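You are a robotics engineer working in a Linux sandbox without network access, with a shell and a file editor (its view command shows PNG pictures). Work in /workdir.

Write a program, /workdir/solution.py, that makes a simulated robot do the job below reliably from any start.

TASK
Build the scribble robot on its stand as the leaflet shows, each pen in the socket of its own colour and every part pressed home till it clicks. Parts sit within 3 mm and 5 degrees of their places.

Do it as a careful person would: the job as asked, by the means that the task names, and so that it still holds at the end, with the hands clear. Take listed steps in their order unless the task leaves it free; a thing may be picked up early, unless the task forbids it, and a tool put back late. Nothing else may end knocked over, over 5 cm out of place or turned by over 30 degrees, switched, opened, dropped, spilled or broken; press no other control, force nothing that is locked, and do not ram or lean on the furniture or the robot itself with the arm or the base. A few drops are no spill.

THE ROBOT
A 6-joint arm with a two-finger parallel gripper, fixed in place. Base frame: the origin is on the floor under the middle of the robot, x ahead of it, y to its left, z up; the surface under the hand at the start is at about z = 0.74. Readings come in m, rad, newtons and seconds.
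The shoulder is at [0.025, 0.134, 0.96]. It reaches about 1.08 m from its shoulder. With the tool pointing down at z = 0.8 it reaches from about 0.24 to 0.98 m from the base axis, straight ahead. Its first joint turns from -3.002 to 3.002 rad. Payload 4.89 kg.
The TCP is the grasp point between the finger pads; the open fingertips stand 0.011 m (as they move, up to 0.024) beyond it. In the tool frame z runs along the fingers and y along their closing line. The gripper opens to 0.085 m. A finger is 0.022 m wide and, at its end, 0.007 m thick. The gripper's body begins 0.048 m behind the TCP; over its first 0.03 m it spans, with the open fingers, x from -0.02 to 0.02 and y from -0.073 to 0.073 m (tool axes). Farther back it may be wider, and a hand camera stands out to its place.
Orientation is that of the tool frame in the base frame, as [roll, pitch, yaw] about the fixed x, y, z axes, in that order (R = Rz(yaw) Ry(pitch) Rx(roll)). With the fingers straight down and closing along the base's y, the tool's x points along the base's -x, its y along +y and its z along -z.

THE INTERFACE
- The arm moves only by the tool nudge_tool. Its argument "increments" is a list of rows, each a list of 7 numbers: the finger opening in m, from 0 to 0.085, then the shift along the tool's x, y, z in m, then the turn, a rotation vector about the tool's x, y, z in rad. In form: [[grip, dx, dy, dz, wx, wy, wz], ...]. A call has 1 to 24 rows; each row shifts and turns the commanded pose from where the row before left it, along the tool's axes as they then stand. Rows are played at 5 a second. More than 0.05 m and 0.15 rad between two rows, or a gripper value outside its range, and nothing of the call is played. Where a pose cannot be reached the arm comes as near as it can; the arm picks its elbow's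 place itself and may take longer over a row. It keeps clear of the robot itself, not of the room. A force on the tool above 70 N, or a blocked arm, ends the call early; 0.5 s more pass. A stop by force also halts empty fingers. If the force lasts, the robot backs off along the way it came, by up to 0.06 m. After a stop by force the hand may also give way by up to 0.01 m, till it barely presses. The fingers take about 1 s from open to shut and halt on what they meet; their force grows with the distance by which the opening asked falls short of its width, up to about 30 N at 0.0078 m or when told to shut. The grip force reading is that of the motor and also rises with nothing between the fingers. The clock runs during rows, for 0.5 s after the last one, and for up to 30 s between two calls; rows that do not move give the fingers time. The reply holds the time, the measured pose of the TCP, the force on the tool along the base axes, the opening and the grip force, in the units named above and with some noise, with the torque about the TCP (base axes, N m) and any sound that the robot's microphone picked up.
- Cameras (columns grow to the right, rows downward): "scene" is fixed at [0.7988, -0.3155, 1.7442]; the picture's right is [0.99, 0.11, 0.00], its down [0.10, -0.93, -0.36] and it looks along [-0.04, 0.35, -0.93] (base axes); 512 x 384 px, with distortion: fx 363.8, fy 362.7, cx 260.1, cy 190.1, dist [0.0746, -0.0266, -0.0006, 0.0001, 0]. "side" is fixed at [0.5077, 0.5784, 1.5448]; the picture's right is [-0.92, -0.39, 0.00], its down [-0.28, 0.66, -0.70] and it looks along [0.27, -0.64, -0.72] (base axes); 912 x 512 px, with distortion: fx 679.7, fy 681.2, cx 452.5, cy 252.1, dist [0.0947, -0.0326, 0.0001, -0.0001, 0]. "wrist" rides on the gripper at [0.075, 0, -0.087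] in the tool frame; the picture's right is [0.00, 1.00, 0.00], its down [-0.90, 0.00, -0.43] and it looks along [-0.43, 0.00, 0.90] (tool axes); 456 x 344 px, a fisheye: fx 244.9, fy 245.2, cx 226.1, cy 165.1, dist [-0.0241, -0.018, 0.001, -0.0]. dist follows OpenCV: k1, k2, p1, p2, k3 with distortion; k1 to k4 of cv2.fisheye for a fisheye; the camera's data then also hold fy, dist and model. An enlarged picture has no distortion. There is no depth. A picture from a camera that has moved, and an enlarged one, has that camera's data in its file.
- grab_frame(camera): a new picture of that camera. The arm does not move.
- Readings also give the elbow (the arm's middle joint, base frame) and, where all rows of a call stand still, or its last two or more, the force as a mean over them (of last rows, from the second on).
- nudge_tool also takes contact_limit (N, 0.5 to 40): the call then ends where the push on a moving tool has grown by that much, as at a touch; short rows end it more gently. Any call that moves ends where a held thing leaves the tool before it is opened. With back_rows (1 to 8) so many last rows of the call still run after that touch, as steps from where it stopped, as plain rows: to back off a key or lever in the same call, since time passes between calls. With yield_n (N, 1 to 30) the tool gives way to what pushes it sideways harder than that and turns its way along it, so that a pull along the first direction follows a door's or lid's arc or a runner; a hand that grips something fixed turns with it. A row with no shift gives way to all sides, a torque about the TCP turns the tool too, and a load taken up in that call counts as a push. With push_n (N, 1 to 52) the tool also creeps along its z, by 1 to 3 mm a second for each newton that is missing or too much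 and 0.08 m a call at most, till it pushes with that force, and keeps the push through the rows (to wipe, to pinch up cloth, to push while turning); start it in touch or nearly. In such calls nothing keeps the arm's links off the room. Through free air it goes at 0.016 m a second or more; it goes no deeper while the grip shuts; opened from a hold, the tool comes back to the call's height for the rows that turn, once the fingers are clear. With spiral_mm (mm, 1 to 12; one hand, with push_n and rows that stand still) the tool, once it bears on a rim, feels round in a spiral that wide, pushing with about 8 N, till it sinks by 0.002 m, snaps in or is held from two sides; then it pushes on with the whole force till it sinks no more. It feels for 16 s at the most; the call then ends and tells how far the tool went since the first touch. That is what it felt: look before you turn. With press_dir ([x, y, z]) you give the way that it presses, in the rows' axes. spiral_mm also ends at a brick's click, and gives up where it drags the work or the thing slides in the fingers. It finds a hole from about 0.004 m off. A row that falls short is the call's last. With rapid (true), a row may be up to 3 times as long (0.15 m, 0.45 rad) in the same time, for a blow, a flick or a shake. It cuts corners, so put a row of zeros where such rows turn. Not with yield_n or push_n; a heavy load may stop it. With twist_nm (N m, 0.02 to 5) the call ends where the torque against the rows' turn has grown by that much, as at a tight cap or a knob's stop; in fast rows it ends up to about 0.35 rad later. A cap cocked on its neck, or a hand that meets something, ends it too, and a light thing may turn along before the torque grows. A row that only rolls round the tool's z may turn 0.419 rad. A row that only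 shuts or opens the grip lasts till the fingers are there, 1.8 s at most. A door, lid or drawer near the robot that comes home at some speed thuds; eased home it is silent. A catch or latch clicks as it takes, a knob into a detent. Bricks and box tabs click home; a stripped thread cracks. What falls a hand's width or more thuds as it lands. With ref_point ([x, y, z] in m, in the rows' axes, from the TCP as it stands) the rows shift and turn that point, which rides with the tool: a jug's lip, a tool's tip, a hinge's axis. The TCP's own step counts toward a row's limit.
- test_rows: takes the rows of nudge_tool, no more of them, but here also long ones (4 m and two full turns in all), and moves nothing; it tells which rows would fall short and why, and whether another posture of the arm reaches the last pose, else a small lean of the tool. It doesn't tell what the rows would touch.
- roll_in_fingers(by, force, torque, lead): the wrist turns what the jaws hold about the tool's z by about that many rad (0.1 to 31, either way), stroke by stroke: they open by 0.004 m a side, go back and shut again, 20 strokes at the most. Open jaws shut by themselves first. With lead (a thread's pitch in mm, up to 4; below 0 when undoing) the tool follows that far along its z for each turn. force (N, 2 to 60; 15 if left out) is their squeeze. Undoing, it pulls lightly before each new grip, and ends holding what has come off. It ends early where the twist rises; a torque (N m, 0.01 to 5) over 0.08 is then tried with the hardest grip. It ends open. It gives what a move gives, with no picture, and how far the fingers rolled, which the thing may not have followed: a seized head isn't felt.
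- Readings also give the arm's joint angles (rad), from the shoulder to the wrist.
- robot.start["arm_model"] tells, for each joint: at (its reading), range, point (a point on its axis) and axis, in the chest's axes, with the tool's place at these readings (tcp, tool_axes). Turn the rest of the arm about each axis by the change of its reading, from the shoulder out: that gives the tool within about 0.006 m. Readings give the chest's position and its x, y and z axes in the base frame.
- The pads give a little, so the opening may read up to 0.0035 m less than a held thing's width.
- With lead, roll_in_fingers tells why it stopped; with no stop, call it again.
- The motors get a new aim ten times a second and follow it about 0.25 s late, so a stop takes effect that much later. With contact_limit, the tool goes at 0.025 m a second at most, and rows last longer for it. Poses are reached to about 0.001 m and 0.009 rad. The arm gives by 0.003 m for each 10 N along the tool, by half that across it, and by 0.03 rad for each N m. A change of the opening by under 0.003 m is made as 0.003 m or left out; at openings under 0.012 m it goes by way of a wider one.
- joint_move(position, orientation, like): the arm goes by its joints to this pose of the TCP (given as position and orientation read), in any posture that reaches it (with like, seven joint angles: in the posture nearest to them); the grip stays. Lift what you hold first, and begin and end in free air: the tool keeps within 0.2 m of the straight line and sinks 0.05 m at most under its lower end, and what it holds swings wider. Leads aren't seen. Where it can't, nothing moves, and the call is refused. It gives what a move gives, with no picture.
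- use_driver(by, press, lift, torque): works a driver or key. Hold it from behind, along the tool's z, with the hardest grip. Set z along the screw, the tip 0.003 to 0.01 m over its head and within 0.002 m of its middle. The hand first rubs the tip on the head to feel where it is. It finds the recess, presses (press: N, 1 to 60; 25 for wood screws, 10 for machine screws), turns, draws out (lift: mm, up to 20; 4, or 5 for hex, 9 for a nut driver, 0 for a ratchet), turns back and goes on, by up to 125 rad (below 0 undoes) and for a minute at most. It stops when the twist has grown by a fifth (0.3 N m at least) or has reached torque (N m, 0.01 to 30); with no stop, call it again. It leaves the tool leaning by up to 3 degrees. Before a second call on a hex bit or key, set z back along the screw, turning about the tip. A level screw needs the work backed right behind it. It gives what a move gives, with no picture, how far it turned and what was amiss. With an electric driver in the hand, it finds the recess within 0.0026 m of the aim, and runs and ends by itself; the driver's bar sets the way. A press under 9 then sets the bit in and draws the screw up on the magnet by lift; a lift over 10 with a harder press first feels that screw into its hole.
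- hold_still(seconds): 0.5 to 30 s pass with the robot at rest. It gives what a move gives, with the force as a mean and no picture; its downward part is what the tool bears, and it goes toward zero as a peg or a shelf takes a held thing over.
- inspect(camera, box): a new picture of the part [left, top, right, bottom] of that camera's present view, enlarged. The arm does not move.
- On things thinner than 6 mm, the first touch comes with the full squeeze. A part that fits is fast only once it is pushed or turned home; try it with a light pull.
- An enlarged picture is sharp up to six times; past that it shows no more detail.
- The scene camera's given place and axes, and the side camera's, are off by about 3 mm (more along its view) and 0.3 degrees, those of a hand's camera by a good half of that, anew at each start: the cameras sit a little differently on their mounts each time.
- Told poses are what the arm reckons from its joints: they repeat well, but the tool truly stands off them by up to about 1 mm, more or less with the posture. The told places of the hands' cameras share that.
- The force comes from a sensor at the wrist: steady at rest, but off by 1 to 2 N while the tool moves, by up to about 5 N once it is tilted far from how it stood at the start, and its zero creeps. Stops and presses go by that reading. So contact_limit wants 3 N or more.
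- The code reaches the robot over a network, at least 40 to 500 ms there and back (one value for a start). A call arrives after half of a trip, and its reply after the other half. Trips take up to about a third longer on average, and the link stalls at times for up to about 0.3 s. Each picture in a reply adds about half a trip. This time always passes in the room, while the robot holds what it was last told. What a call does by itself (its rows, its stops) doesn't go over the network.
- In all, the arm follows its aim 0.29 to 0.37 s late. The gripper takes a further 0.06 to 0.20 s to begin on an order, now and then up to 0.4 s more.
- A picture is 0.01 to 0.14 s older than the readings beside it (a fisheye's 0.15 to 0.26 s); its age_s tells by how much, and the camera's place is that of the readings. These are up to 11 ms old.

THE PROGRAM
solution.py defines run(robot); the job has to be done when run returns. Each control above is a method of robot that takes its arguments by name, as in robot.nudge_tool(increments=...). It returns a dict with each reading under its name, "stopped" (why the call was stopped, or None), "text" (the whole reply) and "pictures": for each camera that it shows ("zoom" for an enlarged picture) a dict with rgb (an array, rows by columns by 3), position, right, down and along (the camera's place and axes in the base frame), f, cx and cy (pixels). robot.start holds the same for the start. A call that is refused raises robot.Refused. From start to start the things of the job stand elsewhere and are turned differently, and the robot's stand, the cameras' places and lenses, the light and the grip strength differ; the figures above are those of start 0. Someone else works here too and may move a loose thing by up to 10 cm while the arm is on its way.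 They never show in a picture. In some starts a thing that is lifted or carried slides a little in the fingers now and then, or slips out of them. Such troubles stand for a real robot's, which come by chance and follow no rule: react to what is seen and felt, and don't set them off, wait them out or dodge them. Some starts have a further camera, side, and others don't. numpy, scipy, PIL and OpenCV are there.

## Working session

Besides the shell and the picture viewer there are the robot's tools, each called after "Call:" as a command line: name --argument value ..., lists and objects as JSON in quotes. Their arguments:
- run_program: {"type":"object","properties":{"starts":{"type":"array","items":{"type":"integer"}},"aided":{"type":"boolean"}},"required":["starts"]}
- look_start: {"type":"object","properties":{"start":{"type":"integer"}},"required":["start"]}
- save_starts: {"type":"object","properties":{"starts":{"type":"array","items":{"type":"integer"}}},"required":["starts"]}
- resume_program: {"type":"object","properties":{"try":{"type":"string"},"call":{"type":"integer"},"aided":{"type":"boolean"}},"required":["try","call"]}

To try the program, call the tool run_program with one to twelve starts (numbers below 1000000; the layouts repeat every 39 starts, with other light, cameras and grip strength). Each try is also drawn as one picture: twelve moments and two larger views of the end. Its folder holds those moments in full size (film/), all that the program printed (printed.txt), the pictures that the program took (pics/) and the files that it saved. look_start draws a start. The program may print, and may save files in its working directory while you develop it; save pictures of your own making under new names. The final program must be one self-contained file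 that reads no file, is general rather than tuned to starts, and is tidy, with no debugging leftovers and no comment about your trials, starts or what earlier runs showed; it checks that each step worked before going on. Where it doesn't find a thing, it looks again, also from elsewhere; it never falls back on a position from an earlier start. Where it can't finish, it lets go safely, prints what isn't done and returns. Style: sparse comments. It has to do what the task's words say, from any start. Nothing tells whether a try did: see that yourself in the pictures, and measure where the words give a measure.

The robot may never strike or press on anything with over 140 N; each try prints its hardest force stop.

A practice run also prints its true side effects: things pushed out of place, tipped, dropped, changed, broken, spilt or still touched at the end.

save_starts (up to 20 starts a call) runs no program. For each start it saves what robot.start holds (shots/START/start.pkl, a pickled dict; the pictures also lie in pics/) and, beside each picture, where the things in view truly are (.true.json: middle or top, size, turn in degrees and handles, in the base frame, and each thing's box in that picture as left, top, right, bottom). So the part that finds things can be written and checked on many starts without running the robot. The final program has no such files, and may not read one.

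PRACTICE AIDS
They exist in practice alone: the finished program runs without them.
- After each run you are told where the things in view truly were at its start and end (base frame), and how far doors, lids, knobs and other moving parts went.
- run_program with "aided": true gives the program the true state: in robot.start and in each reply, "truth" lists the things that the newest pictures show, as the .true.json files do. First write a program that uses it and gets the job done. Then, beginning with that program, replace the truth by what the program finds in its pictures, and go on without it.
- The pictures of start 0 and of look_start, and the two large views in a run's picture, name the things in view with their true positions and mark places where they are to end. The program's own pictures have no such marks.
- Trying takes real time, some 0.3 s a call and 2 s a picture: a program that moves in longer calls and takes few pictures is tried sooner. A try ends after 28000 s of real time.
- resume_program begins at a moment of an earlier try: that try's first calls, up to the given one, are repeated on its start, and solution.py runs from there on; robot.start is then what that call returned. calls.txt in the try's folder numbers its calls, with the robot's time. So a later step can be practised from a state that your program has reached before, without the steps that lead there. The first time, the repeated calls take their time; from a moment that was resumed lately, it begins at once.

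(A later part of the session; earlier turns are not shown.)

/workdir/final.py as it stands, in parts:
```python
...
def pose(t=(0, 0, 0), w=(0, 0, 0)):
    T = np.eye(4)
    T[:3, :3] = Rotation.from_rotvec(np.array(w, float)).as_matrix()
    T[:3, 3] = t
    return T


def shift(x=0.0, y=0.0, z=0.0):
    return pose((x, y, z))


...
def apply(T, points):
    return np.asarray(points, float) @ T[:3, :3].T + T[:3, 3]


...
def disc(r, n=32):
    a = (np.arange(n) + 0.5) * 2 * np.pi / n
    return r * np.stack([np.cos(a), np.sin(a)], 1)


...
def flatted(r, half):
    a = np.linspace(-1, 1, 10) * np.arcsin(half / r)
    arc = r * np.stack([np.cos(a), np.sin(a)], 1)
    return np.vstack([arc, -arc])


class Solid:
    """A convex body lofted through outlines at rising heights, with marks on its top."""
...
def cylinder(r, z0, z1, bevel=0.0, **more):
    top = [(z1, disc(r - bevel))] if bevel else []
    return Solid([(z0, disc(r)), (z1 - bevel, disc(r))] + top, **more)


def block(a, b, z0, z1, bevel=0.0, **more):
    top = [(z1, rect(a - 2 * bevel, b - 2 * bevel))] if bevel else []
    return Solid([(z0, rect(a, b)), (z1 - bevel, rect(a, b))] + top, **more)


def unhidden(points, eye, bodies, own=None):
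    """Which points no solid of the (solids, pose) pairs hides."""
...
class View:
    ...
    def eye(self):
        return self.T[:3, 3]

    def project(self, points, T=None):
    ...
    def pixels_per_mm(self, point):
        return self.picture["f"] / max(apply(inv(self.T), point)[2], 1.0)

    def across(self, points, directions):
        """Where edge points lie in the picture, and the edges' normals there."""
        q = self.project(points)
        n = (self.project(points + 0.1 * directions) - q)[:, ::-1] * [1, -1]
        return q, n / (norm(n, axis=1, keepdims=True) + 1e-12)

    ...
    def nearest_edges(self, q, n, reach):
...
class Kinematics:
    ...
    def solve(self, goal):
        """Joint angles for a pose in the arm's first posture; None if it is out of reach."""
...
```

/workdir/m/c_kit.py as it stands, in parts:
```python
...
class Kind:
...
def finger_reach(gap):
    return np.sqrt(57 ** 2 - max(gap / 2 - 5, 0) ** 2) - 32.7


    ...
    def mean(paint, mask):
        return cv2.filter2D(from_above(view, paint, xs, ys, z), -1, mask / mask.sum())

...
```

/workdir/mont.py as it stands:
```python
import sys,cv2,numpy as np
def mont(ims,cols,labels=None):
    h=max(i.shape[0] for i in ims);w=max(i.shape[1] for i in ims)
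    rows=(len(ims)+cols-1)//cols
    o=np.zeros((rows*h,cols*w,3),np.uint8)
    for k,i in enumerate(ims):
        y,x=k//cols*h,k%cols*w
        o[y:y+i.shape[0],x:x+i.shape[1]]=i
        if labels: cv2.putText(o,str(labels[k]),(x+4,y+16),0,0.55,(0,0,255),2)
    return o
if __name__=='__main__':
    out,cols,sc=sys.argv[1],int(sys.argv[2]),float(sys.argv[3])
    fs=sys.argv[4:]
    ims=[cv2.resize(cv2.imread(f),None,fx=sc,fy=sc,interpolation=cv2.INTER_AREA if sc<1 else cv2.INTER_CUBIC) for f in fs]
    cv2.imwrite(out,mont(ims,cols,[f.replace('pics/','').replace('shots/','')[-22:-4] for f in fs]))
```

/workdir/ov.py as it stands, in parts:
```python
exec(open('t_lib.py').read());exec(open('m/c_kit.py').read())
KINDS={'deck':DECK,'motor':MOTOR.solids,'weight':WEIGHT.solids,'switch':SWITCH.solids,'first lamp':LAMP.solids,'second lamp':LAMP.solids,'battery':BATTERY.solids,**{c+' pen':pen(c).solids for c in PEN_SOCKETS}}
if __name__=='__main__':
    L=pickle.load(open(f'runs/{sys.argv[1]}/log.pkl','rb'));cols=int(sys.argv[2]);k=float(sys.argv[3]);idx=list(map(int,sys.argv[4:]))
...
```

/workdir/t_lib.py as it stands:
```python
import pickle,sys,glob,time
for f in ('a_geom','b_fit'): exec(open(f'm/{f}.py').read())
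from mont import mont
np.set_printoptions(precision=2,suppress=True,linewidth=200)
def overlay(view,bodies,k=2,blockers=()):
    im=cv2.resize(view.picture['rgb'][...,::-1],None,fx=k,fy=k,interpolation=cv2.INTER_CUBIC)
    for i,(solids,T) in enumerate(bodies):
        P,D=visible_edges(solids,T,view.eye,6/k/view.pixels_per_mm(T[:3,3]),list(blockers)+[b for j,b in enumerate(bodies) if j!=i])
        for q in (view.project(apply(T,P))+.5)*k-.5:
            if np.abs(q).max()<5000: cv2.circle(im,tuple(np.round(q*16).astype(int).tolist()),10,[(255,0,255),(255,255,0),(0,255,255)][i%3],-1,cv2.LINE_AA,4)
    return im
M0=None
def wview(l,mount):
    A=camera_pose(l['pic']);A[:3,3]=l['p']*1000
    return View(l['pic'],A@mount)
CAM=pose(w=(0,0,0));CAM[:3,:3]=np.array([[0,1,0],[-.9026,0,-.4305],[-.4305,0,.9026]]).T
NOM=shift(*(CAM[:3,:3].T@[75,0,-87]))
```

View /workdir/v/a.png

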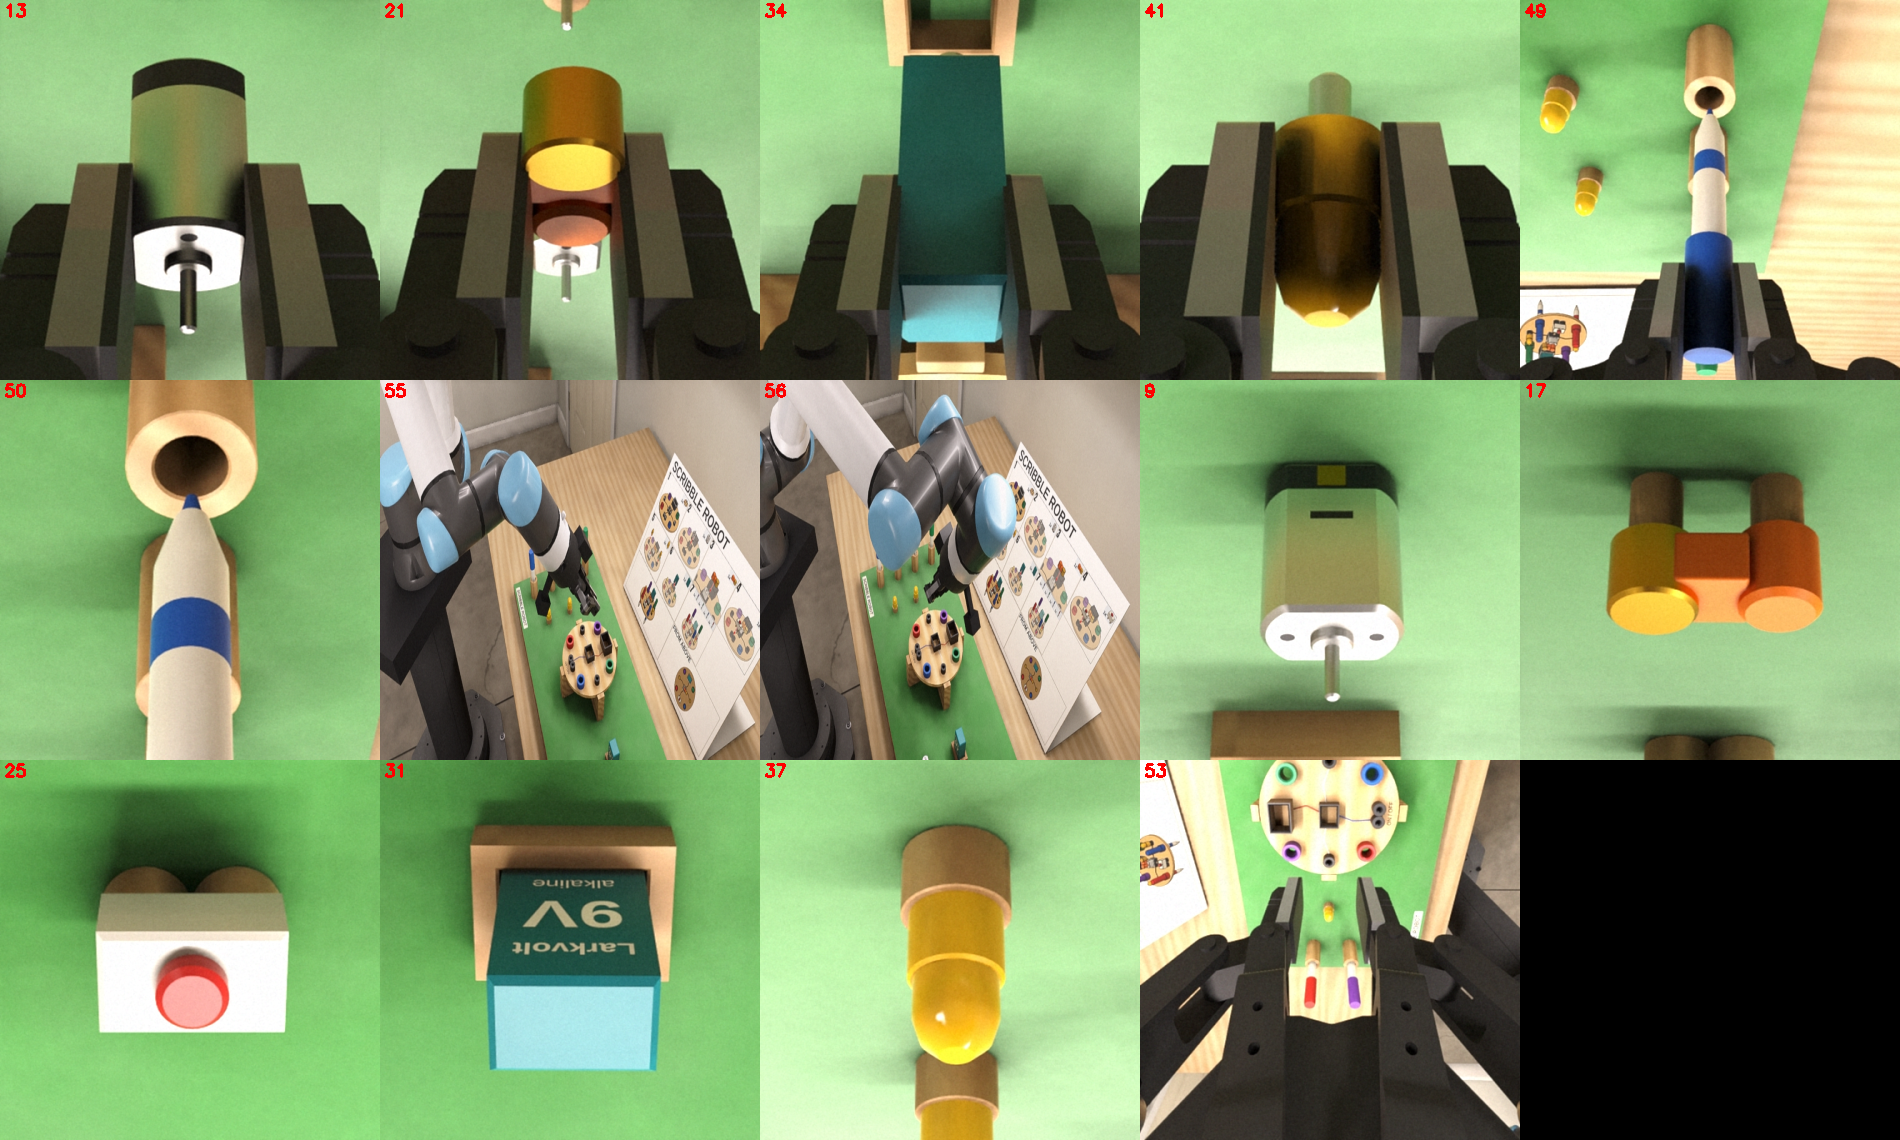

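```bash
cd /workdir && cat > t_dims.py <<'E'
exec(open('t_lib.py').read());exec(open('m/c_kit.py').read())
def cone(r0,z0,r1,z1,**k): return Solid([(z0,disc(r0)),(z1,disc(r1))],**k)
M={
'motor':(dict(r=10,h=7.5,band=3,top=25,c=.8,br=3,bt=26.5,st=34,sr=1,hx=6.2,hr=1.1),lambda g:[Solid([(g['band'],flatted(g['r'],g['h'])),(g['top']-g['c'],flatted(g['r'],g['h'])),(g['top'],flatted(g['r']-g['c'],g['h']-g['c']))],marks=[disc(g['hr'],12)+(s*g['hx'],0) for s in(1,-1)]),Solid([(0,flatted(g['r'],g['h'])),(g['band'],flatted(g['r'],g['h']))]),cylinder(g['br'],g['top'],g['bt']),cylinder(g['sr'],g['bt'],g['st'])],[]),
'weight':(dict(r=6,t=22,c=.8,x=18,R=6.5,T=21,C=.5,b0=4.6,b1=16,w=12,bt=19,z0=10,z1=10.5,z2=11.5),lambda g:[cylinder(g['r'],g['z0'],g['t'],g['c']),cylinder(g['R'],g['z1'],g['T'],g['C'],at=(g['x'],0)),block(g['b1']-g['b0'],g['w'],g['z2'],g['bt'],at=((g['b0']+g['b1'])/2,0))],[]),
'switch':(dict(a=26,b=16,z0=11,t=23,c=.8,r=5,T=27.4,C=.7),lambda g:[block(g['a'],g['b'],g['z0'],g['t'],g['c']),cylinder(g['r'],g['t'],g['T'],g['C'])],[]),
'battery':(dict(a=26.5,b=17.5,z0=3,t=48,c=1.2,A=36,B=27,H=12,w=4),lambda g:[block(g['a'],g['b'],g['z0'],g['t'],g['c'])],lambda g:[block(g['A'],g['B'],0,g['H'])]),
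'lamp':(dict(R=7,z0=11,z1=21,c=.5,r=6.2,z2=27,r3=5,z3=31,r4=2.7,t=33.8,pr=3,p0=2,HR=8,H=11),lambda g:[cylinder(g['R'],g['z0'],g['z1'],g['c']),Solid([(g['z1'],disc(g['r'])),(g['z2'],disc(g['r'])),(g['z3'],disc(g['r3'])),(g['t'],disc(g['r4']))]),cylinder(g['pr'],g['p0'],g['z0'])],lambda g:[cylinder(g['HR'],0,g['H'])]),
'pen':(dict(R=8,z0=70,t=108,c=.75,r=6,b1=32,b0=22,k=17,kr=2,kz=5,nz=.3,HR=11.5,H=41.4,hr=6.9),lambda g:[cylinder(g['R'],g['z0'],g['t'],g['c']),cylinder(g['r'],g['b1'],g['z0']),cylinder(g['r'],g['b0'],g['b1']),Solid([(g['kz'],disc(g['kr'])),(g['k'],disc(g['r'])),(g['b0'],disc(g['r']))]),cone(.6,g['nz'],g['kr']*.8,g['kz'])],lambda g:[cylinder(g['HR'],0,g['H'],marks=[disc(g['hr'])])]),
'fingers':(dict(w=22,tip=24,len=37.5,th=7,y=0),None,None)}
def edges_of(solids,T,eye,gap,blockers):
    out=[]
    for k,s in enumerate(solids):
        e=apply(inv(T),eye)
        f1=((e-s.a)*s.left).sum(1)>0;f2=((e-s.a)*s.right).sum(1)>0
        i=np.flatnonzero((f1!=f2)|(s.sharp&f1));L=norm(s.b-s.a,axis=1)[i];ends=np.cumsum(L);u=np.arange(gap/2,L.sum(),gap);j=np.searchsorted(ends,u)
        t=(u-ends[j]+L[j])/L[j];i=i[j];W=apply(T,s.a[i]+t[:,None]*(s.b-s.a)[i])
        ok=unhidden(W,eye,[(solids,T)],s)&unhidden(W,eye,blockers);out.append((i[ok],t[ok]))
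    return out
def pts(solids,vis):
    return np.vstack([s.a[i]+t[:,None]*(s.b-s.a)[i] for s,(i,t) in zip(solids,vis)]),np.vstack([(s.b-s.a)[i]/norm((s.b-s.a)[i],axis=1,keepdims=True) for s,(i,t) in zip(solids,vis)])
def thin(gap):
    tip=finger_reach(gap);return [block(22,7,tip-38,tip-3,at=(0,s*(gap/2+3.8))) for s in(1,-1)]
def bundle(nm,L,G,f,hf,reaches=(1.2,1,.8,.6,.5,.4,.3,.3),dimsig=1.):
    keys=list(G);d=np.array([G[k] for k in keys],float);d0=d.copy();X=np.zeros((len(L),6));V=[View(l['pic'],l['T']) for l in L]
    sig=[np.array([.7,.7,.25,.01,.01,.01]) if not l['tag'].endswith(('_up','_in')) else np.array([1,1,.4,.02,.02,.02]) for l in L]
    def sol(d,l):
        g=dict(zip(keys,d))
        if nm=='fingers': return [block(g['w'],g['th'],g['tip']-24.3+finger_reach(l['gap'])-g['len'],g['tip']-24.3+finger_reach(l['gap']),at=(0,s*(l['gap']/2+g['y']+g['th']/2))) for s in(1,-1)]
        return f(g)+(hf(g) if hf and not l['tag'].endswith('_up') else [])
    for reach in reaches:
        N=len(d)+6*len(L);H=np.zeros((N,N));b=np.zeros(N);H[:len(d),:len(d)]+=np.eye(len(d))/dimsig**2;b[:len(d)]+=(d-d0)/dimsig**2;st=[]
        for k,(l,v) in enumerate(zip(L,V)):
            body=lambda x:l['part']@shift(z=15)@pose(x[:3],x[3:])@shift(z=-15)
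            S=sol(d,l);T=body(X[k]);z=v.pixels_per_mm(apply(T,(0,0,15)));vis=edges_of(S,T,v.eye,4/z,[] if nm=='fingers' else [(thin(l['gap']),l['tool'])])
            P,D=pts(S,vis);q,n=v.across(apply(T,P),D@T[:3,:3].T);px=max(2,reach*z);q,w=v.nearest_edges(q,n,px)
            res=lambda d,x:((v.project(apply(body(x),pts(sol(d,l),vis)[0]))-q)*n).sum(1)
            r=res(d,X[k]);J=np.stack([(res(d+e*1e-3,X[k])-r)*1e3 for e in np.eye(len(d))]+[(res(d,X[k]+e*1e-5)-r)*1e5 for e in np.eye(6)],1)
            st.append(np.mean((w>.3)&(abs(r)<1.2)));w=w/(1+(r/(.5*px))**2)**2
            ix=np.r_[np.arange(len(d)),len(d)+6*k+np.arange(6)];H[np.ix_(ix,ix)]+=J.T@(J*w[:,None]);b[ix]+=J.T@(w*r)
            s=sig[k]/3;H[ix[-6:],ix[-6:]]+=1/s**2;b[ix[-6:]]+=X[k]/s**2
        s=-np.linalg.solve(H,b);d=d+s[:len(d)];X=X+s[len(d):].reshape(-1,6)
    print(nm,{k:round(x,2) for k,x in zip(keys,d.tolist())},np.round(st,1),'\n mean off',X.mean(0),'sd',X.std(0))
    return [overlay(v,[(sol(d,l),l['part']@shift(z=15)@pose(x[:3],x[3:])@shift(z=-15))],.7,[] if nm=='fingers' else [(thin(l['gap']),l['tool'])]) for v,l,x in zip(V,L,X)],X
if __name__=='__main__':
    LL=sum([pickle.load(open(f'runs/015_start{n}/log.pkl','rb')) for n in(4,10)],[]);ims=[]
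    for nm in sys.argv[1:]:
        G,f,hf=M[nm];L=[l for l in LL if l['tag'].split('_')[0]==nm]
        im,X=bundle(nm,L,G,f,hf,(2,1.5,1.5,1.2,1.2,1,1,.8,.8,.6,.6,.5,.4,.3,.3,.3));ims+=[im[i] for i in (1,3,len(im)//2-1,-1)] 
    cv2.imwrite('v/a.png',mont(ims,6))
E
time python3 t_dims.py motor weight switch battery lamp pen
```

```text
motor {'r': 10.01, 'h': 7.52, 'band': 4.9, 'top': 24.99, 'c': 0.78, 'br': 2.96, 'bt': 26.83, 'st': 34.15, 'sr': 1.01, 'hx': 6.16, 'hr': 1.04} [0.9 0.8 0.9 0.8 0.7 0.9 0.8 0.7 0.9 0.9 0.9 0.8 0.7 0.9 0.8 0.7] 
 mean off [-0.42  0.16  0.06 -0.    0.   -0.  ] sd [0.31 0.3  0.06 0.   0.01 0.  ]
weight {'r': 6.0, 't': 22.66, 'c': 1.01, 'x': 17.91, 'R': 5.91, 'T': 22.67, 'C': -0.0, 'b0': 4.53, 'b1': 14.91, 'w': 11.86, 'bt': 20.52, 'z0': 10.62, 'z1': 11.06, 'z2': 12.85} [0.9 0.8 0.9 0.9 0.9 0.9 0.7 0.7 0.9 0.8 0.9 0.9 0.9] 
 mean off [-0.41  0.01 -0.02  0.   -0.   -0.  ] sd [0.22 0.22 0.13 0.   0.   0.  ]
switch {'a': 25.92, 'b': 16.01, 'z0': 12.09, 't': 23.72, 'c': -0.0, 'r': 4.97, 'T': 27.64, 'C': -0.02} [1.  0.9 0.8 1.  0.9 0.9 1.  0.8 1.  0.9] 
 mean off [-0.1  -0.05  0.    0.01  0.    0.  ] sd [0.14 0.26 0.11 0.01 0.   0.  ]
battery {'a': 26.43, 'b': 17.43, 'z0': 2.72, 't': 48.02, 'c': 1.2, 'A': 37.67, 'B': 28.67, 'H': 10.01, 'w': 4.0} [1.  1.  1.  1.  1.  1.  0.8 0.7 1.  1.  1.  0.9 1. ] 
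 mean off [-0.25  0.22  0.04 -0.   -0.   -0.  ] sd [0.21 0.21 0.13 0.   0.   0.  ]
lamp {'R': 7.03, 'z0': 10.8, 'z1': 21.35, 'c': -0.01, 'r': 7.04, 'z2': 21.45, 'r3': 5.42, 'z3': 30.79, 'r4': 2.55, 't': 33.53, 'pr': 2.75, 'p0': 2.28, 'HR': 8.22, 'H': 10.51} [0.8 0.9 0.8 0.9 0.8 0.6 0.6 0.9 0.9 0.8 0.9 0.8 0.5 0.6] 
 mean off [-0.11  0.35  0.04 -0.    0.    0.  ] sd [0.24 0.34 0.07 0.   0.01 0.  ]
pen {'R': 7.67, 'z0': 69.5, 't': 107.93, 'c': 0.03, 'r': 6.03, 'b1': 30.34, 'b0': 18.09, 'k': 18.36, 'kr': 2.95, 'kz': 6.22, 'nz': -0.91, 'HR': 11.5, 'H': 41.88, 'hr': 6.81} [0.5 0.8 0.8 0.5 0.6 0.5 0.7 0.8 0.4 0.5 0.8 0.7 0.5 0.6 0.5 0.7 0.9 0.4] 
 mean off [-0.03 -0.05  0.   -0.   -0.    0.  ] sd [0.21 0.25 0.03 0.01 0.01 0.  ]
real	0m22.372s
user	0m22.253s
sys	0m0.296s
```

View /workdir/v/a.png

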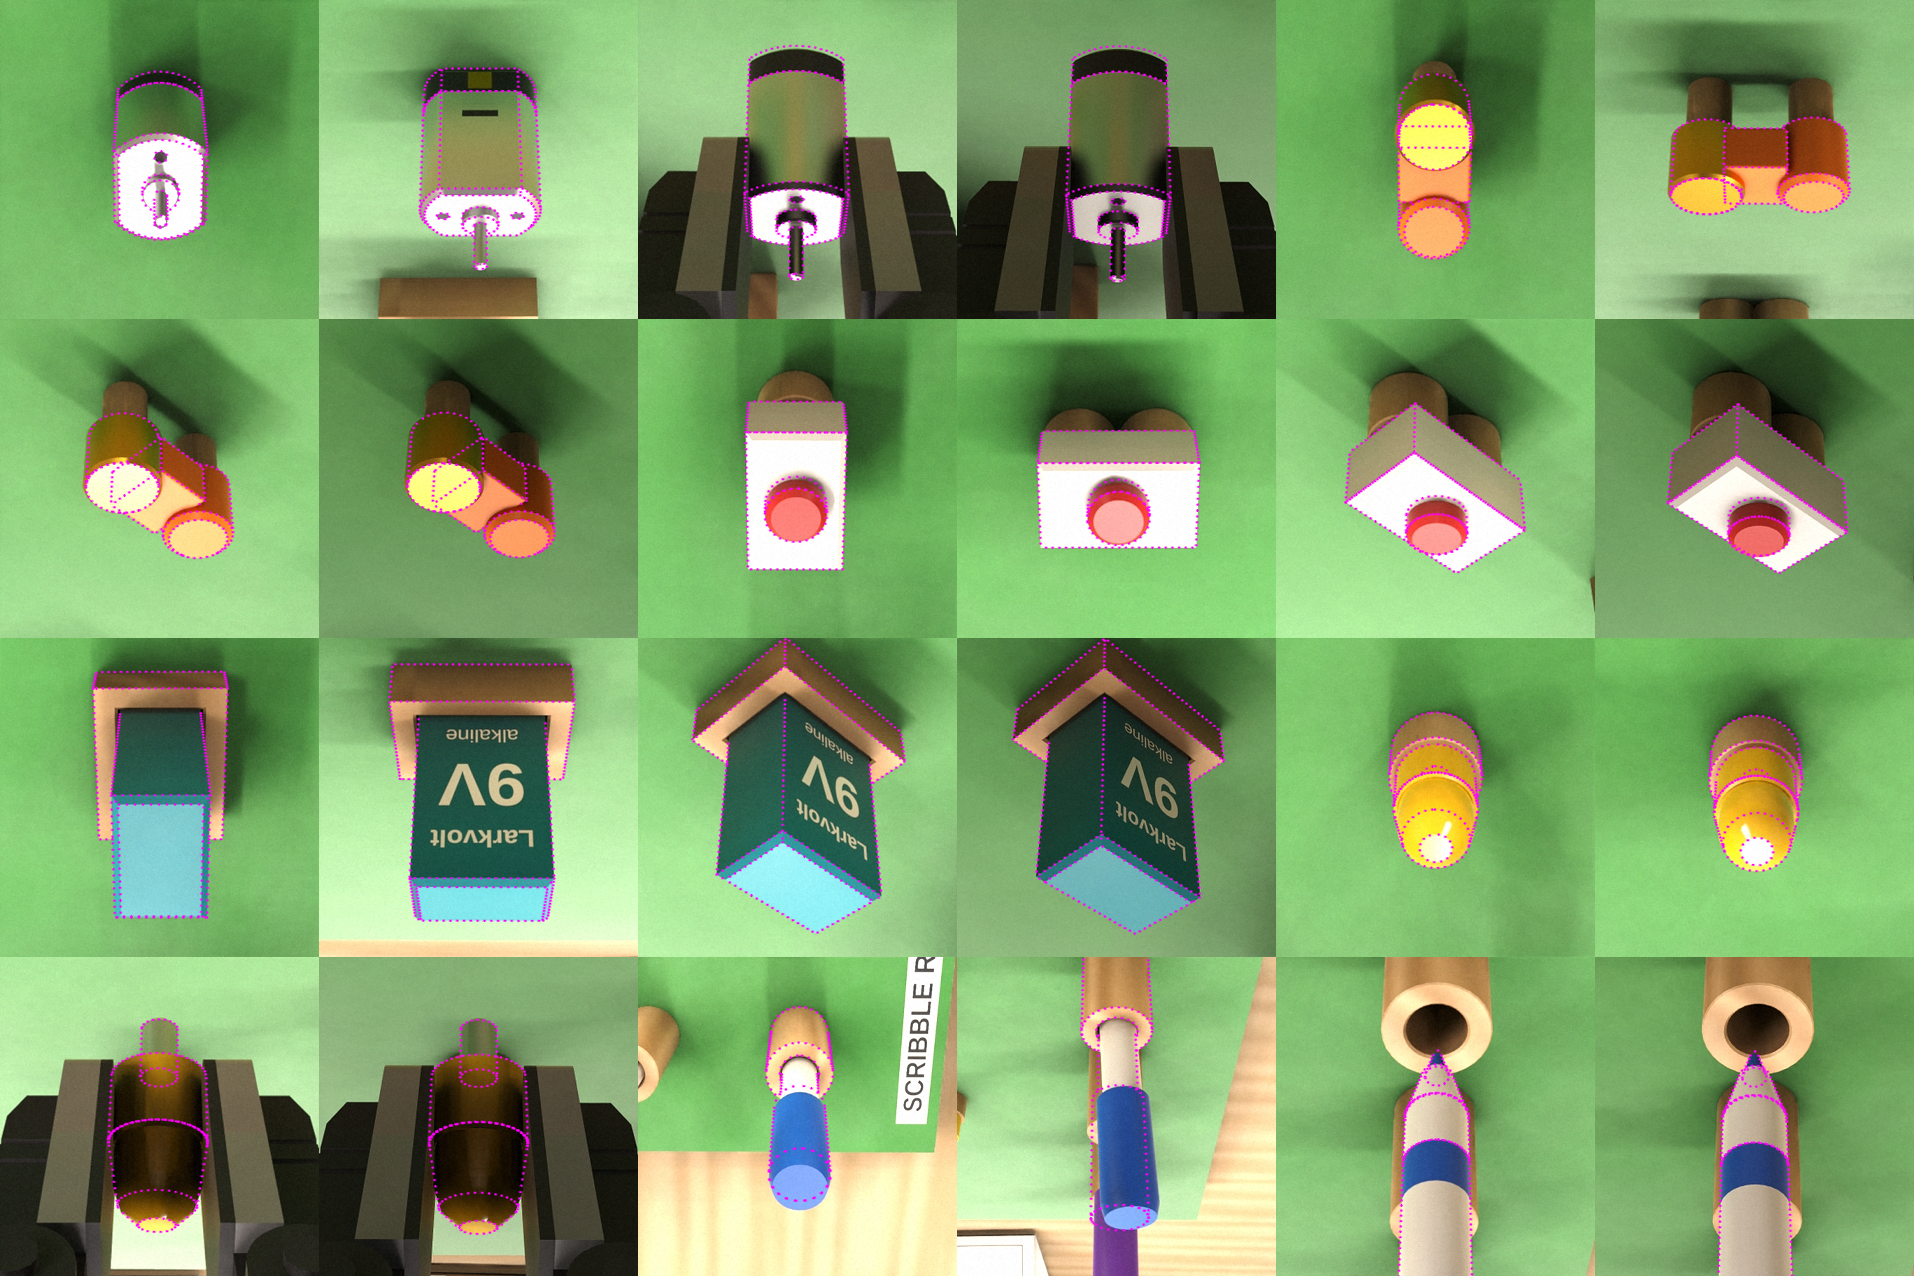

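```bash
cd /workdir && ls && cat mk.sh && wc -l m/* && cat m/a_geom.py m/b_fit.py
```

```text
cal012.pkl
deckfit.pkl
final.py
fitdeck.py
fitparts.py
m
mk.sh
mont.py
ortho0.py
ov.py
pics
runs
shots
show.py
solution.py
src
start0
t_col.py
t_deck.py
t_dims.py
t_find.py
t_lib.py
t_paint.py
v
#!/bin/bash
cd /workdir; cat m/[a-e]_*.py > final.py
if [ "$1" = final ]; then cp final.py solution.py; else cat final.py m/z_dev.py "$@" > solution.py; fi
python3 -c "import ast;ast.parse(open('/workdir/solution.py').read())"
  194 m/a_geom.py
  176 m/b_fit.py
   95 m/c_kit.py
  119 m/d_arm.py
  311 m/e_build.py
   30 m/x_shapes.py
   74 m/z_dev.py
  999 total
"""Builds the scribble robot. Lengths are in mm, poses are 4 x 4 matrices."""
from dataclasses import dataclass
from functools import cached_property

import cv2
import numpy as np
from numpy.linalg import inv, norm
from scipy.optimize import least_squares
from scipy.spatial.transform import Rotation

UP = np.array([0.0, 0.0, 1.0])


# ---------------------------------------------------------------- poses

def pose(t=(0, 0, 0), w=(0, 0, 0)):
    T = np.eye(4)
    T[:3, :3] = Rotation.from_rotvec(np.array(w, float)).as_matrix()
    T[:3, 3] = t
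    return T


def shift(x=0.0, y=0.0, z=0.0):
    return pose((x, y, z))


def turn(x=0.0, y=0.0, z=0.0):
    return pose(w=(x, y, z))


def placed(T, t):
    T = T.copy()
    T[:3, 3] = t
    return T


def apply(T, points):
    return np.asarray(points, float) @ T[:3, :3].T + T[:3, 3]


def rotvec(T):
    return Rotation.from_matrix(T[:3, :3]).as_rotvec()


def heading(T):
    return np.arctan2(T[1, 0], T[0, 0])


def lean(T):
    return np.arccos(np.clip(T[2, 2], -1, 1))


def pointing_down(t, yaw, tilt=0.0):
    return pose(t, (0, 0, yaw)) @ turn(x=np.pi) @ turn(y=tilt)


def between(A, B, s):
    return placed(A @ pose(w=s * rotvec(inv(A) @ B)), A[:3, 3] + s * (B[:3, 3] - A[:3, 3]))


def lattice(*axes):
    return np.stack(np.meshgrid(*axes, indexing="ij"), -1).reshape(-1, len(axes)).astype(float)


def span(reach, step):
    n = int(np.ceil(reach / step))
    return np.arange(-n, n + 1) * step


# ---------------------------------------------------------------- shapes

def disc(r, n=32):
    a = (np.arange(n) + 0.5) * 2 * np.pi / n
    return r * np.stack([np.cos(a), np.sin(a)], 1)


def rect(a, b):
    return np.array([[a, b], [-a, b], [-a, -b], [a, -b]]) / 2


def flatted(r, half):
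    a = np.linspace(-1, 1, 10) * np.arcsin(half / r)
    arc = r * np.stack([np.cos(a), np.sin(a)], 1)
    return np.vstack([arc, -arc])


class Solid:
    """A convex body lofted through outlines at rising heights, with marks on its top."""

    def __init__(self, rings, at=(0, 0), paint=None, marks=()):
        def lifted(outline, z):
            return np.c_[outline + at, np.full(len(outline), z)]

        def flat(x):
            return x.reshape(-1, 3)

        V = np.array([lifted(outline, z) for z, outline in rings])
        onward = np.roll(V, -1, 1)
        sides = np.cross(onward[:-1] - V[:-1], V[1:] - V[:-1])
        sides /= norm(sides, axis=2, keepdims=True)
        cap = np.broadcast_to(UP, V[:1].shape)
        faces = np.concatenate([-cap, sides, cap])
        edges = [np.stack([V, onward, faces[:-1], faces[1:]]),
                 np.stack([V[:-1], V[1:], sides, np.roll(sides, 1, 1)])]
        for outline in marks:
            M = lifted(outline, rings[-1][0])
            edges.append(np.stack([M, np.roll(M, -1, 0), 0 * M + UP, 0 * M + UP]))
        self.a, self.b, self.left, self.right = np.hstack([e.reshape(4, -1, 3) for e in edges])
        self.sharp = (self.left * self.right).sum(1) < 0.85
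        self.sharp[len(self.a) - sum(map(len, marks)):] = True
        self.normals = np.vstack([flat(sides), UP, -UP])
        self.offsets = np.r_[(flat(sides) * flat(V[:-1])).sum(1), V[-1, 0, 2], -V[0, 0, 2]]
        self.corners, self.paint, self.rings = flat(V), paint, V

    def hides(self, points, eye):
        near = points @ self.normals.T - self.offsets + 0.05
        far = eye @ self.normals.T - self.offsets + 0.05
        t = near / (near - far + 1e-12)
        enter = np.where(near > 0, np.where(far > 0, 2, t), 0).max(1)
        leave = np.where((near <= 0) & (far > 0), t, 1).min(1)
        return enter < leave

    def outline(self, eye, gap):
        """Evenly spaced points, and their directions, on the edges that face the eye."""
        front1 = ((eye - self.a) * self.left).sum(1) > 0
        front2 = ((eye - self.a) * self.right).sum(1) > 0
        shown = (front1 != front2) | (self.sharp & front1)
        a, along = self.a[shown], (self.b - self.a)[shown]
        length = norm(along, axis=1)
        ends = np.cumsum(length)
        s = np.arange(gap / 2, length.sum(), gap)
        i = np.searchsorted(ends, s)
        direction = along[i] / length[i, None]
        return a[i] + direction * (s - ends[i] + length[i])[:, None], direction

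    @cached_property
    def skin(self):
        """Points spread over the surface, and the outward normal at each."""
        low, high = self.corners.min(0), self.corners.max(0)
        step = np.clip(norm(high - low) / 14, 0.8, 4)
        P = lattice(*[np.linspace(a, b, int((b - a) / step) + 3)[1:-1] for a, b in zip(low, high)])
        height = P @ self.normals.T - self.offsets
        face, height = height.argmax(1), height.max(1)
        keep = (height < 0) & (height > -1.2 * step)
        N = self.normals[face[keep]]
        return P[keep] - N * height[keep, None], N


def cylinder(r, z0, z1, bevel=0.0, **more):
    top = [(z1, disc(r - bevel))] if bevel else []
    return Solid([(z0, disc(r)), (z1 - bevel, disc(r))] + top, **more)


def block(a, b, z0, z1, bevel=0.0, **more):
    top = [(z1, rect(a - 2 * bevel, b - 2 * bevel))] if bevel else []
    return Solid([(z0, rect(a, b)), (z1 - bevel, rect(a, b))] + top, **more)


def unhidden(points, eye, bodies, own=None):
    """Which points no solid of the (solids, pose) pairs hides."""
    free = np.ones(len(points), bool)
    for solids, T in bodies:
        back = inv(T)
        P, E = apply(back, points), apply(back, eye)
        for solid in solids:
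            if solid is not own and free.any():
                free[free] = ~solid.hides(P[free], E)
    return free


def visible_edges(solids, T, eye, gap, blockers=()):
    found = []
    for solid in solids:
        P, D = solid.outline(apply(inv(T), eye), gap)
        world = apply(T, P)
        free = unhidden(world, eye, [(solids, T)], solid) & unhidden(world, eye, blockers)
        found.append(np.stack([P[free], D[free]]))
    return np.hstack(found)


def visible_paint(solids, T, eye, blockers=(), count=24):
    found = []
    for solid in solids:
        if solid.paint:
            P, N = solid.skin
            sight = apply(inv(T), eye) - P
            P = P[(sight * N).sum(1) > 0.35 * norm(sight, axis=1)]
            P = P[np.random.default_rng(0).permutation(len(P))[:3 * count]]
            world = apply(T, P)
            P = P[unhidden(world, eye, [(solids, T)], solid) & unhidden(world, eye, blockers)]
            if len(P) > 2:
                found.append((solid.paint, P[:count]))
    return found


# ---------------------------------------------------------------- pictures

def sample(image, q):
    flat = np.asarray(q, "f4").reshape(-1, 2)
    rows = np.pad(flat, ((0, -len(flat) % 1024), (0, 0))).reshape(-1, 1024, 2)
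    values = cv2.remap(image, rows, None, cv2.INTER_LINEAR).reshape(-1, *image.shape[2:])
    return values[:len(flat)].reshape(*q.shape[:-1], *image.shape[2:])


# hue from and to (degrees), saturation from and to, brightness from and to
PAINTS = {
    "board": (85, 130, 0.2, 0.7, 0.1, 2), "wood": (20, 55, 0.15, 0.55, 0.3, 2),
    "white": (-99, 400, -1, 0.22, 0.33, 2), "black": (-99, 400, -1, 2, -1, 0.36),
    "red": (-15, 14, 0.38, 2, 0.12, 2), "orange": (14, 35, 0.54, 2, 0.15, 2),
    "yellow": (36, 62, 0.6, 2, 0.15, 2), "green": (133, 160, 0.33, 2, 0.1, 2),
    "teal": (159, 202, 0.3, 2, 0.1, 2), "blue": (206, 240, 0.38, 2, 0.12, 2),
    "purple": (248, 305, 0.28, 2, 0.12, 2),
}


def camera_pose(picture):
    T = np.eye(4)
    T[:3] = np.array([picture[k] for k in ("right", "down", "along", "position")], float).T
    T[:3, 3] *= 1000
    return T


class View:
    def __init__(self, picture, T=None, balance=1.0):
        self.picture = picture
        self.T = camera_pose(picture) if T is None else T
        self.rgb = picture["rgb"].astype("f4")
        self.size = np.array(self.rgb.shape[1::-1])
        self.balance = balance
        self.paints = {}

    @property
    def eye(self):
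        return self.T[:3, 3]

    def project(self, points, T=None):
        c = self.picture
        q = apply(inv(self.T if T is None else T), points)
        depth = np.maximum(q[..., 2], 1e-3)
        x, y = q[..., 0] / depth, q[..., 1] / depth
        if c.get("model") == "fisheye":
            r = np.hypot(x, y) + 1e-12
            a = np.arctan(r)
            s = a * np.polyval([*c["dist"][::-1], 1], a * a) / r
            x, y = x * s, y * s
        elif "dist" in c:
            k1, k2, _, _, k3 = c["dist"]
            s = np.polyval([k3, k2, k1, 1], np.minimum(x * x + y * y, 1.5))
            x, y = x * s, y * s
        return np.stack([c["f"] * x + c["cx"], c.get("fy", c["f"]) * y + c["cy"]], -1)

    def shows(self, q):
        return ((q > 3) & (q < self.size - 4)).all(-1)

    def pixels_per_mm(self, point):
        return self.picture["f"] / max(apply(inv(self.T), point)[2], 1.0)

    def across(self, points, directions):
        """Where edge points lie in the picture, and the edges' normals there."""
        q = self.project(points)
        n = (self.project(points + 0.1 * directions) - q)[:, ::-1] * [1, -1]
        return q, n / (norm(n, axis=1, keepdims=True) + 1e-12)

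    @cached_property
    def smooth(self):
        return cv2.GaussianBlur(self.rgb, (0, 0), 0.7)

    @cached_property
    def hsv(self):
        hsv = cv2.cvtColor((self.smooth * self.balance / 255).astype("f4"), cv2.COLOR_RGB2HSV)
        hsv[..., 0] = (hsv[..., 0] + 30) % 360 - 30
        return hsv

    def paint(self, name):
        """How well each pixel fits a paint, from 0 to 1."""
        if name not in self.paints:
            low, high = np.reshape(PAINTS[name], (3, 2)).T
            inside = np.minimum(self.hsv - low, high - self.hsv) / (8, 0.12, 0.1) + 0.5
            self.paints[name] = np.clip(inside, 0, 1).prod(2).astype("f4")
        return self.paints[name]

    def edge_maps(self, scale):
        """The strength of edges in eight directions, from 0 to 1, in a shrunken picture."""
        small = cv2.resize(self.rgb, None, fx=scale, fy=scale, interpolation=cv2.INTER_AREA)
        gy, gx = np.gradient(cv2.GaussianBlur(small, (0, 0), 0.7), axis=(0, 1))
        g = np.array([norm(gx * np.cos(a) + gy * np.sin(a), axis=2) for a in np.arange(8) * np.pi / 8])
        g = np.maximum(g - np.roll(g, 4, 0), 0)
        return (g / (g + 10)).astype("f4")

    def nearest_edges(self, q, n, reach):
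        d = span(reach + 1.5, 0.5)
        line = q[:, None] + d[:, None] * n[:, None]
        side = n[:, None, ::-1] * [1, -1]
        profile = sum(sample(self.smooth, line + k * side) for k in (-1, 0, 1)) / 3
        g = norm(profile[:, 2:] - profile[:, :-2], axis=2)
        before, g, after, d = g[:, :-2], g[:, 1:-1], g[:, 2:], d[2:-2]
        merit = np.sqrt(g) * ((g >= before) & (g > after) & (g > 3)) * np.exp(-1.4 * (d / reach) ** 2)
        best = np.arange(len(q)), merit.argmax(1)
        before, g, after = before[best], g[best], after[best]
        offset = d[best[1]] + 0.25 * (before - after) / np.minimum(before - 2 * g + after, -1e-6)
        weight = np.minimum(g / 12, 1) * (merit[best] > 0) * self.shows(q)
        return q + np.clip(offset, -reach - 1, reach + 1)[:, None] * n, weight


def match(view, solids, poses, offsets, step, blockers=()):
    """The best of the poses, each tried at all offsets, by paint and edges; with its score."""
    zoom = view.pixels_per_mm(apply(poses[0], solids[0].corners.mean(0)))
    scale = min(1.0, 1.3 / (step * zoom))
    maps = view.edge_maps(scale)
    best = poses[0], 0.0
    for T in poses:
        patches = visible_paint(solids, T, view.eye, blockers)
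        P, D = visible_edges(solids, T, view.eye, 3 / (zoom * scale), blockers)
        if len(P) < 8 or not patches:
            continue
        paint = np.mean([sample(view.paint(name), view.project(apply(T, points) + offsets[:, None])).mean(1)
                         for name, points in patches], 0)
        likely = np.flatnonzero(paint >= 0.6 * max(paint.max(), best[1]))
        if not len(likely):
            continue
        every = max(1, len(P) // 150)
        P, D = apply(T, P[::every]), D[::every] @ T[:3, :3].T
        n = view.across(P, D)[1]
        way = np.round(np.arctan2(n[:, 1], n[:, 0]) * 8 / np.pi).astype(int) % 8
        q = (view.project(P + offsets[likely, None]) + 0.5) * scale - 0.5
        edges = sum(sample(maps[k], q[:, way == k]).sum(1) for k in set(way)) / len(P)
        score = np.sqrt(paint[likely] * edges)
        if score.max() > best[1]:
            best = shift(*offsets[likely[score.argmax()]]) @ T, float(score.max())
    return best


def fit(view, solids, T, sigma, frame=None, blockers=(), reach=1.2):
    """Lays the model's edges on the picture's; gives the pose and the share of edges met.

    sigma says how far the pose may stray along and about the axes of frame.
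    """
    frame = T if frame is None else frame
    local, zoom = inv(frame) @ T, view.pixels_per_mm(frame[:3, 3])

    def body(x):
        return frame @ pose(*np.reshape(x * sigma, (2, 3))) @ local

    def misses(x):
        return ((view.project(apply(body(x), P)) - q) * n).sum(1)

    x, unit = np.zeros(6), np.eye(6)
    for pixels in [*np.geomspace(max(reach * zoom, 2.5), 2.5, 5), 2.0, 2.0]:
        B = body(x)
        P, D = visible_edges(solids, B, view.eye, 4 / zoom, blockers)
        q, n = view.across(apply(B, P), D @ B[:3, :3].T)
        shown = view.shows(q)
        if shown.sum() < 12:
            return T, 0.0
        P, n = P[shown], n[shown]
        q, weight = view.nearest_edges(q[shown], n, pixels)
        r, step = misses(x), np.zeros(6)
        J = np.stack([(misses(x + 1e-3 * e) - r) * 1e3 for e in unit], 1)
        for _ in range(8):
            w = weight / (1 + ((r + J @ step) / (0.35 * pixels)) ** 2) ** 2
            step = -np.linalg.solve(J.T @ (J * w[:, None]) + unit, J.T @ (w * r) + x)
        x = x + step
    return body(x), float(np.mean((weight > 0.3) & (np.abs(r + J @ step) < 1.2)))


def from_above(view, paint, xs, ys, z):
    """A paint's map, drawn on a level grid at height z."""
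    q = view.project(lattice(xs, ys, [z]).reshape(len(xs), len(ys), 3))
    return sample(view.paint(paint), q) * view.shows(q)
```

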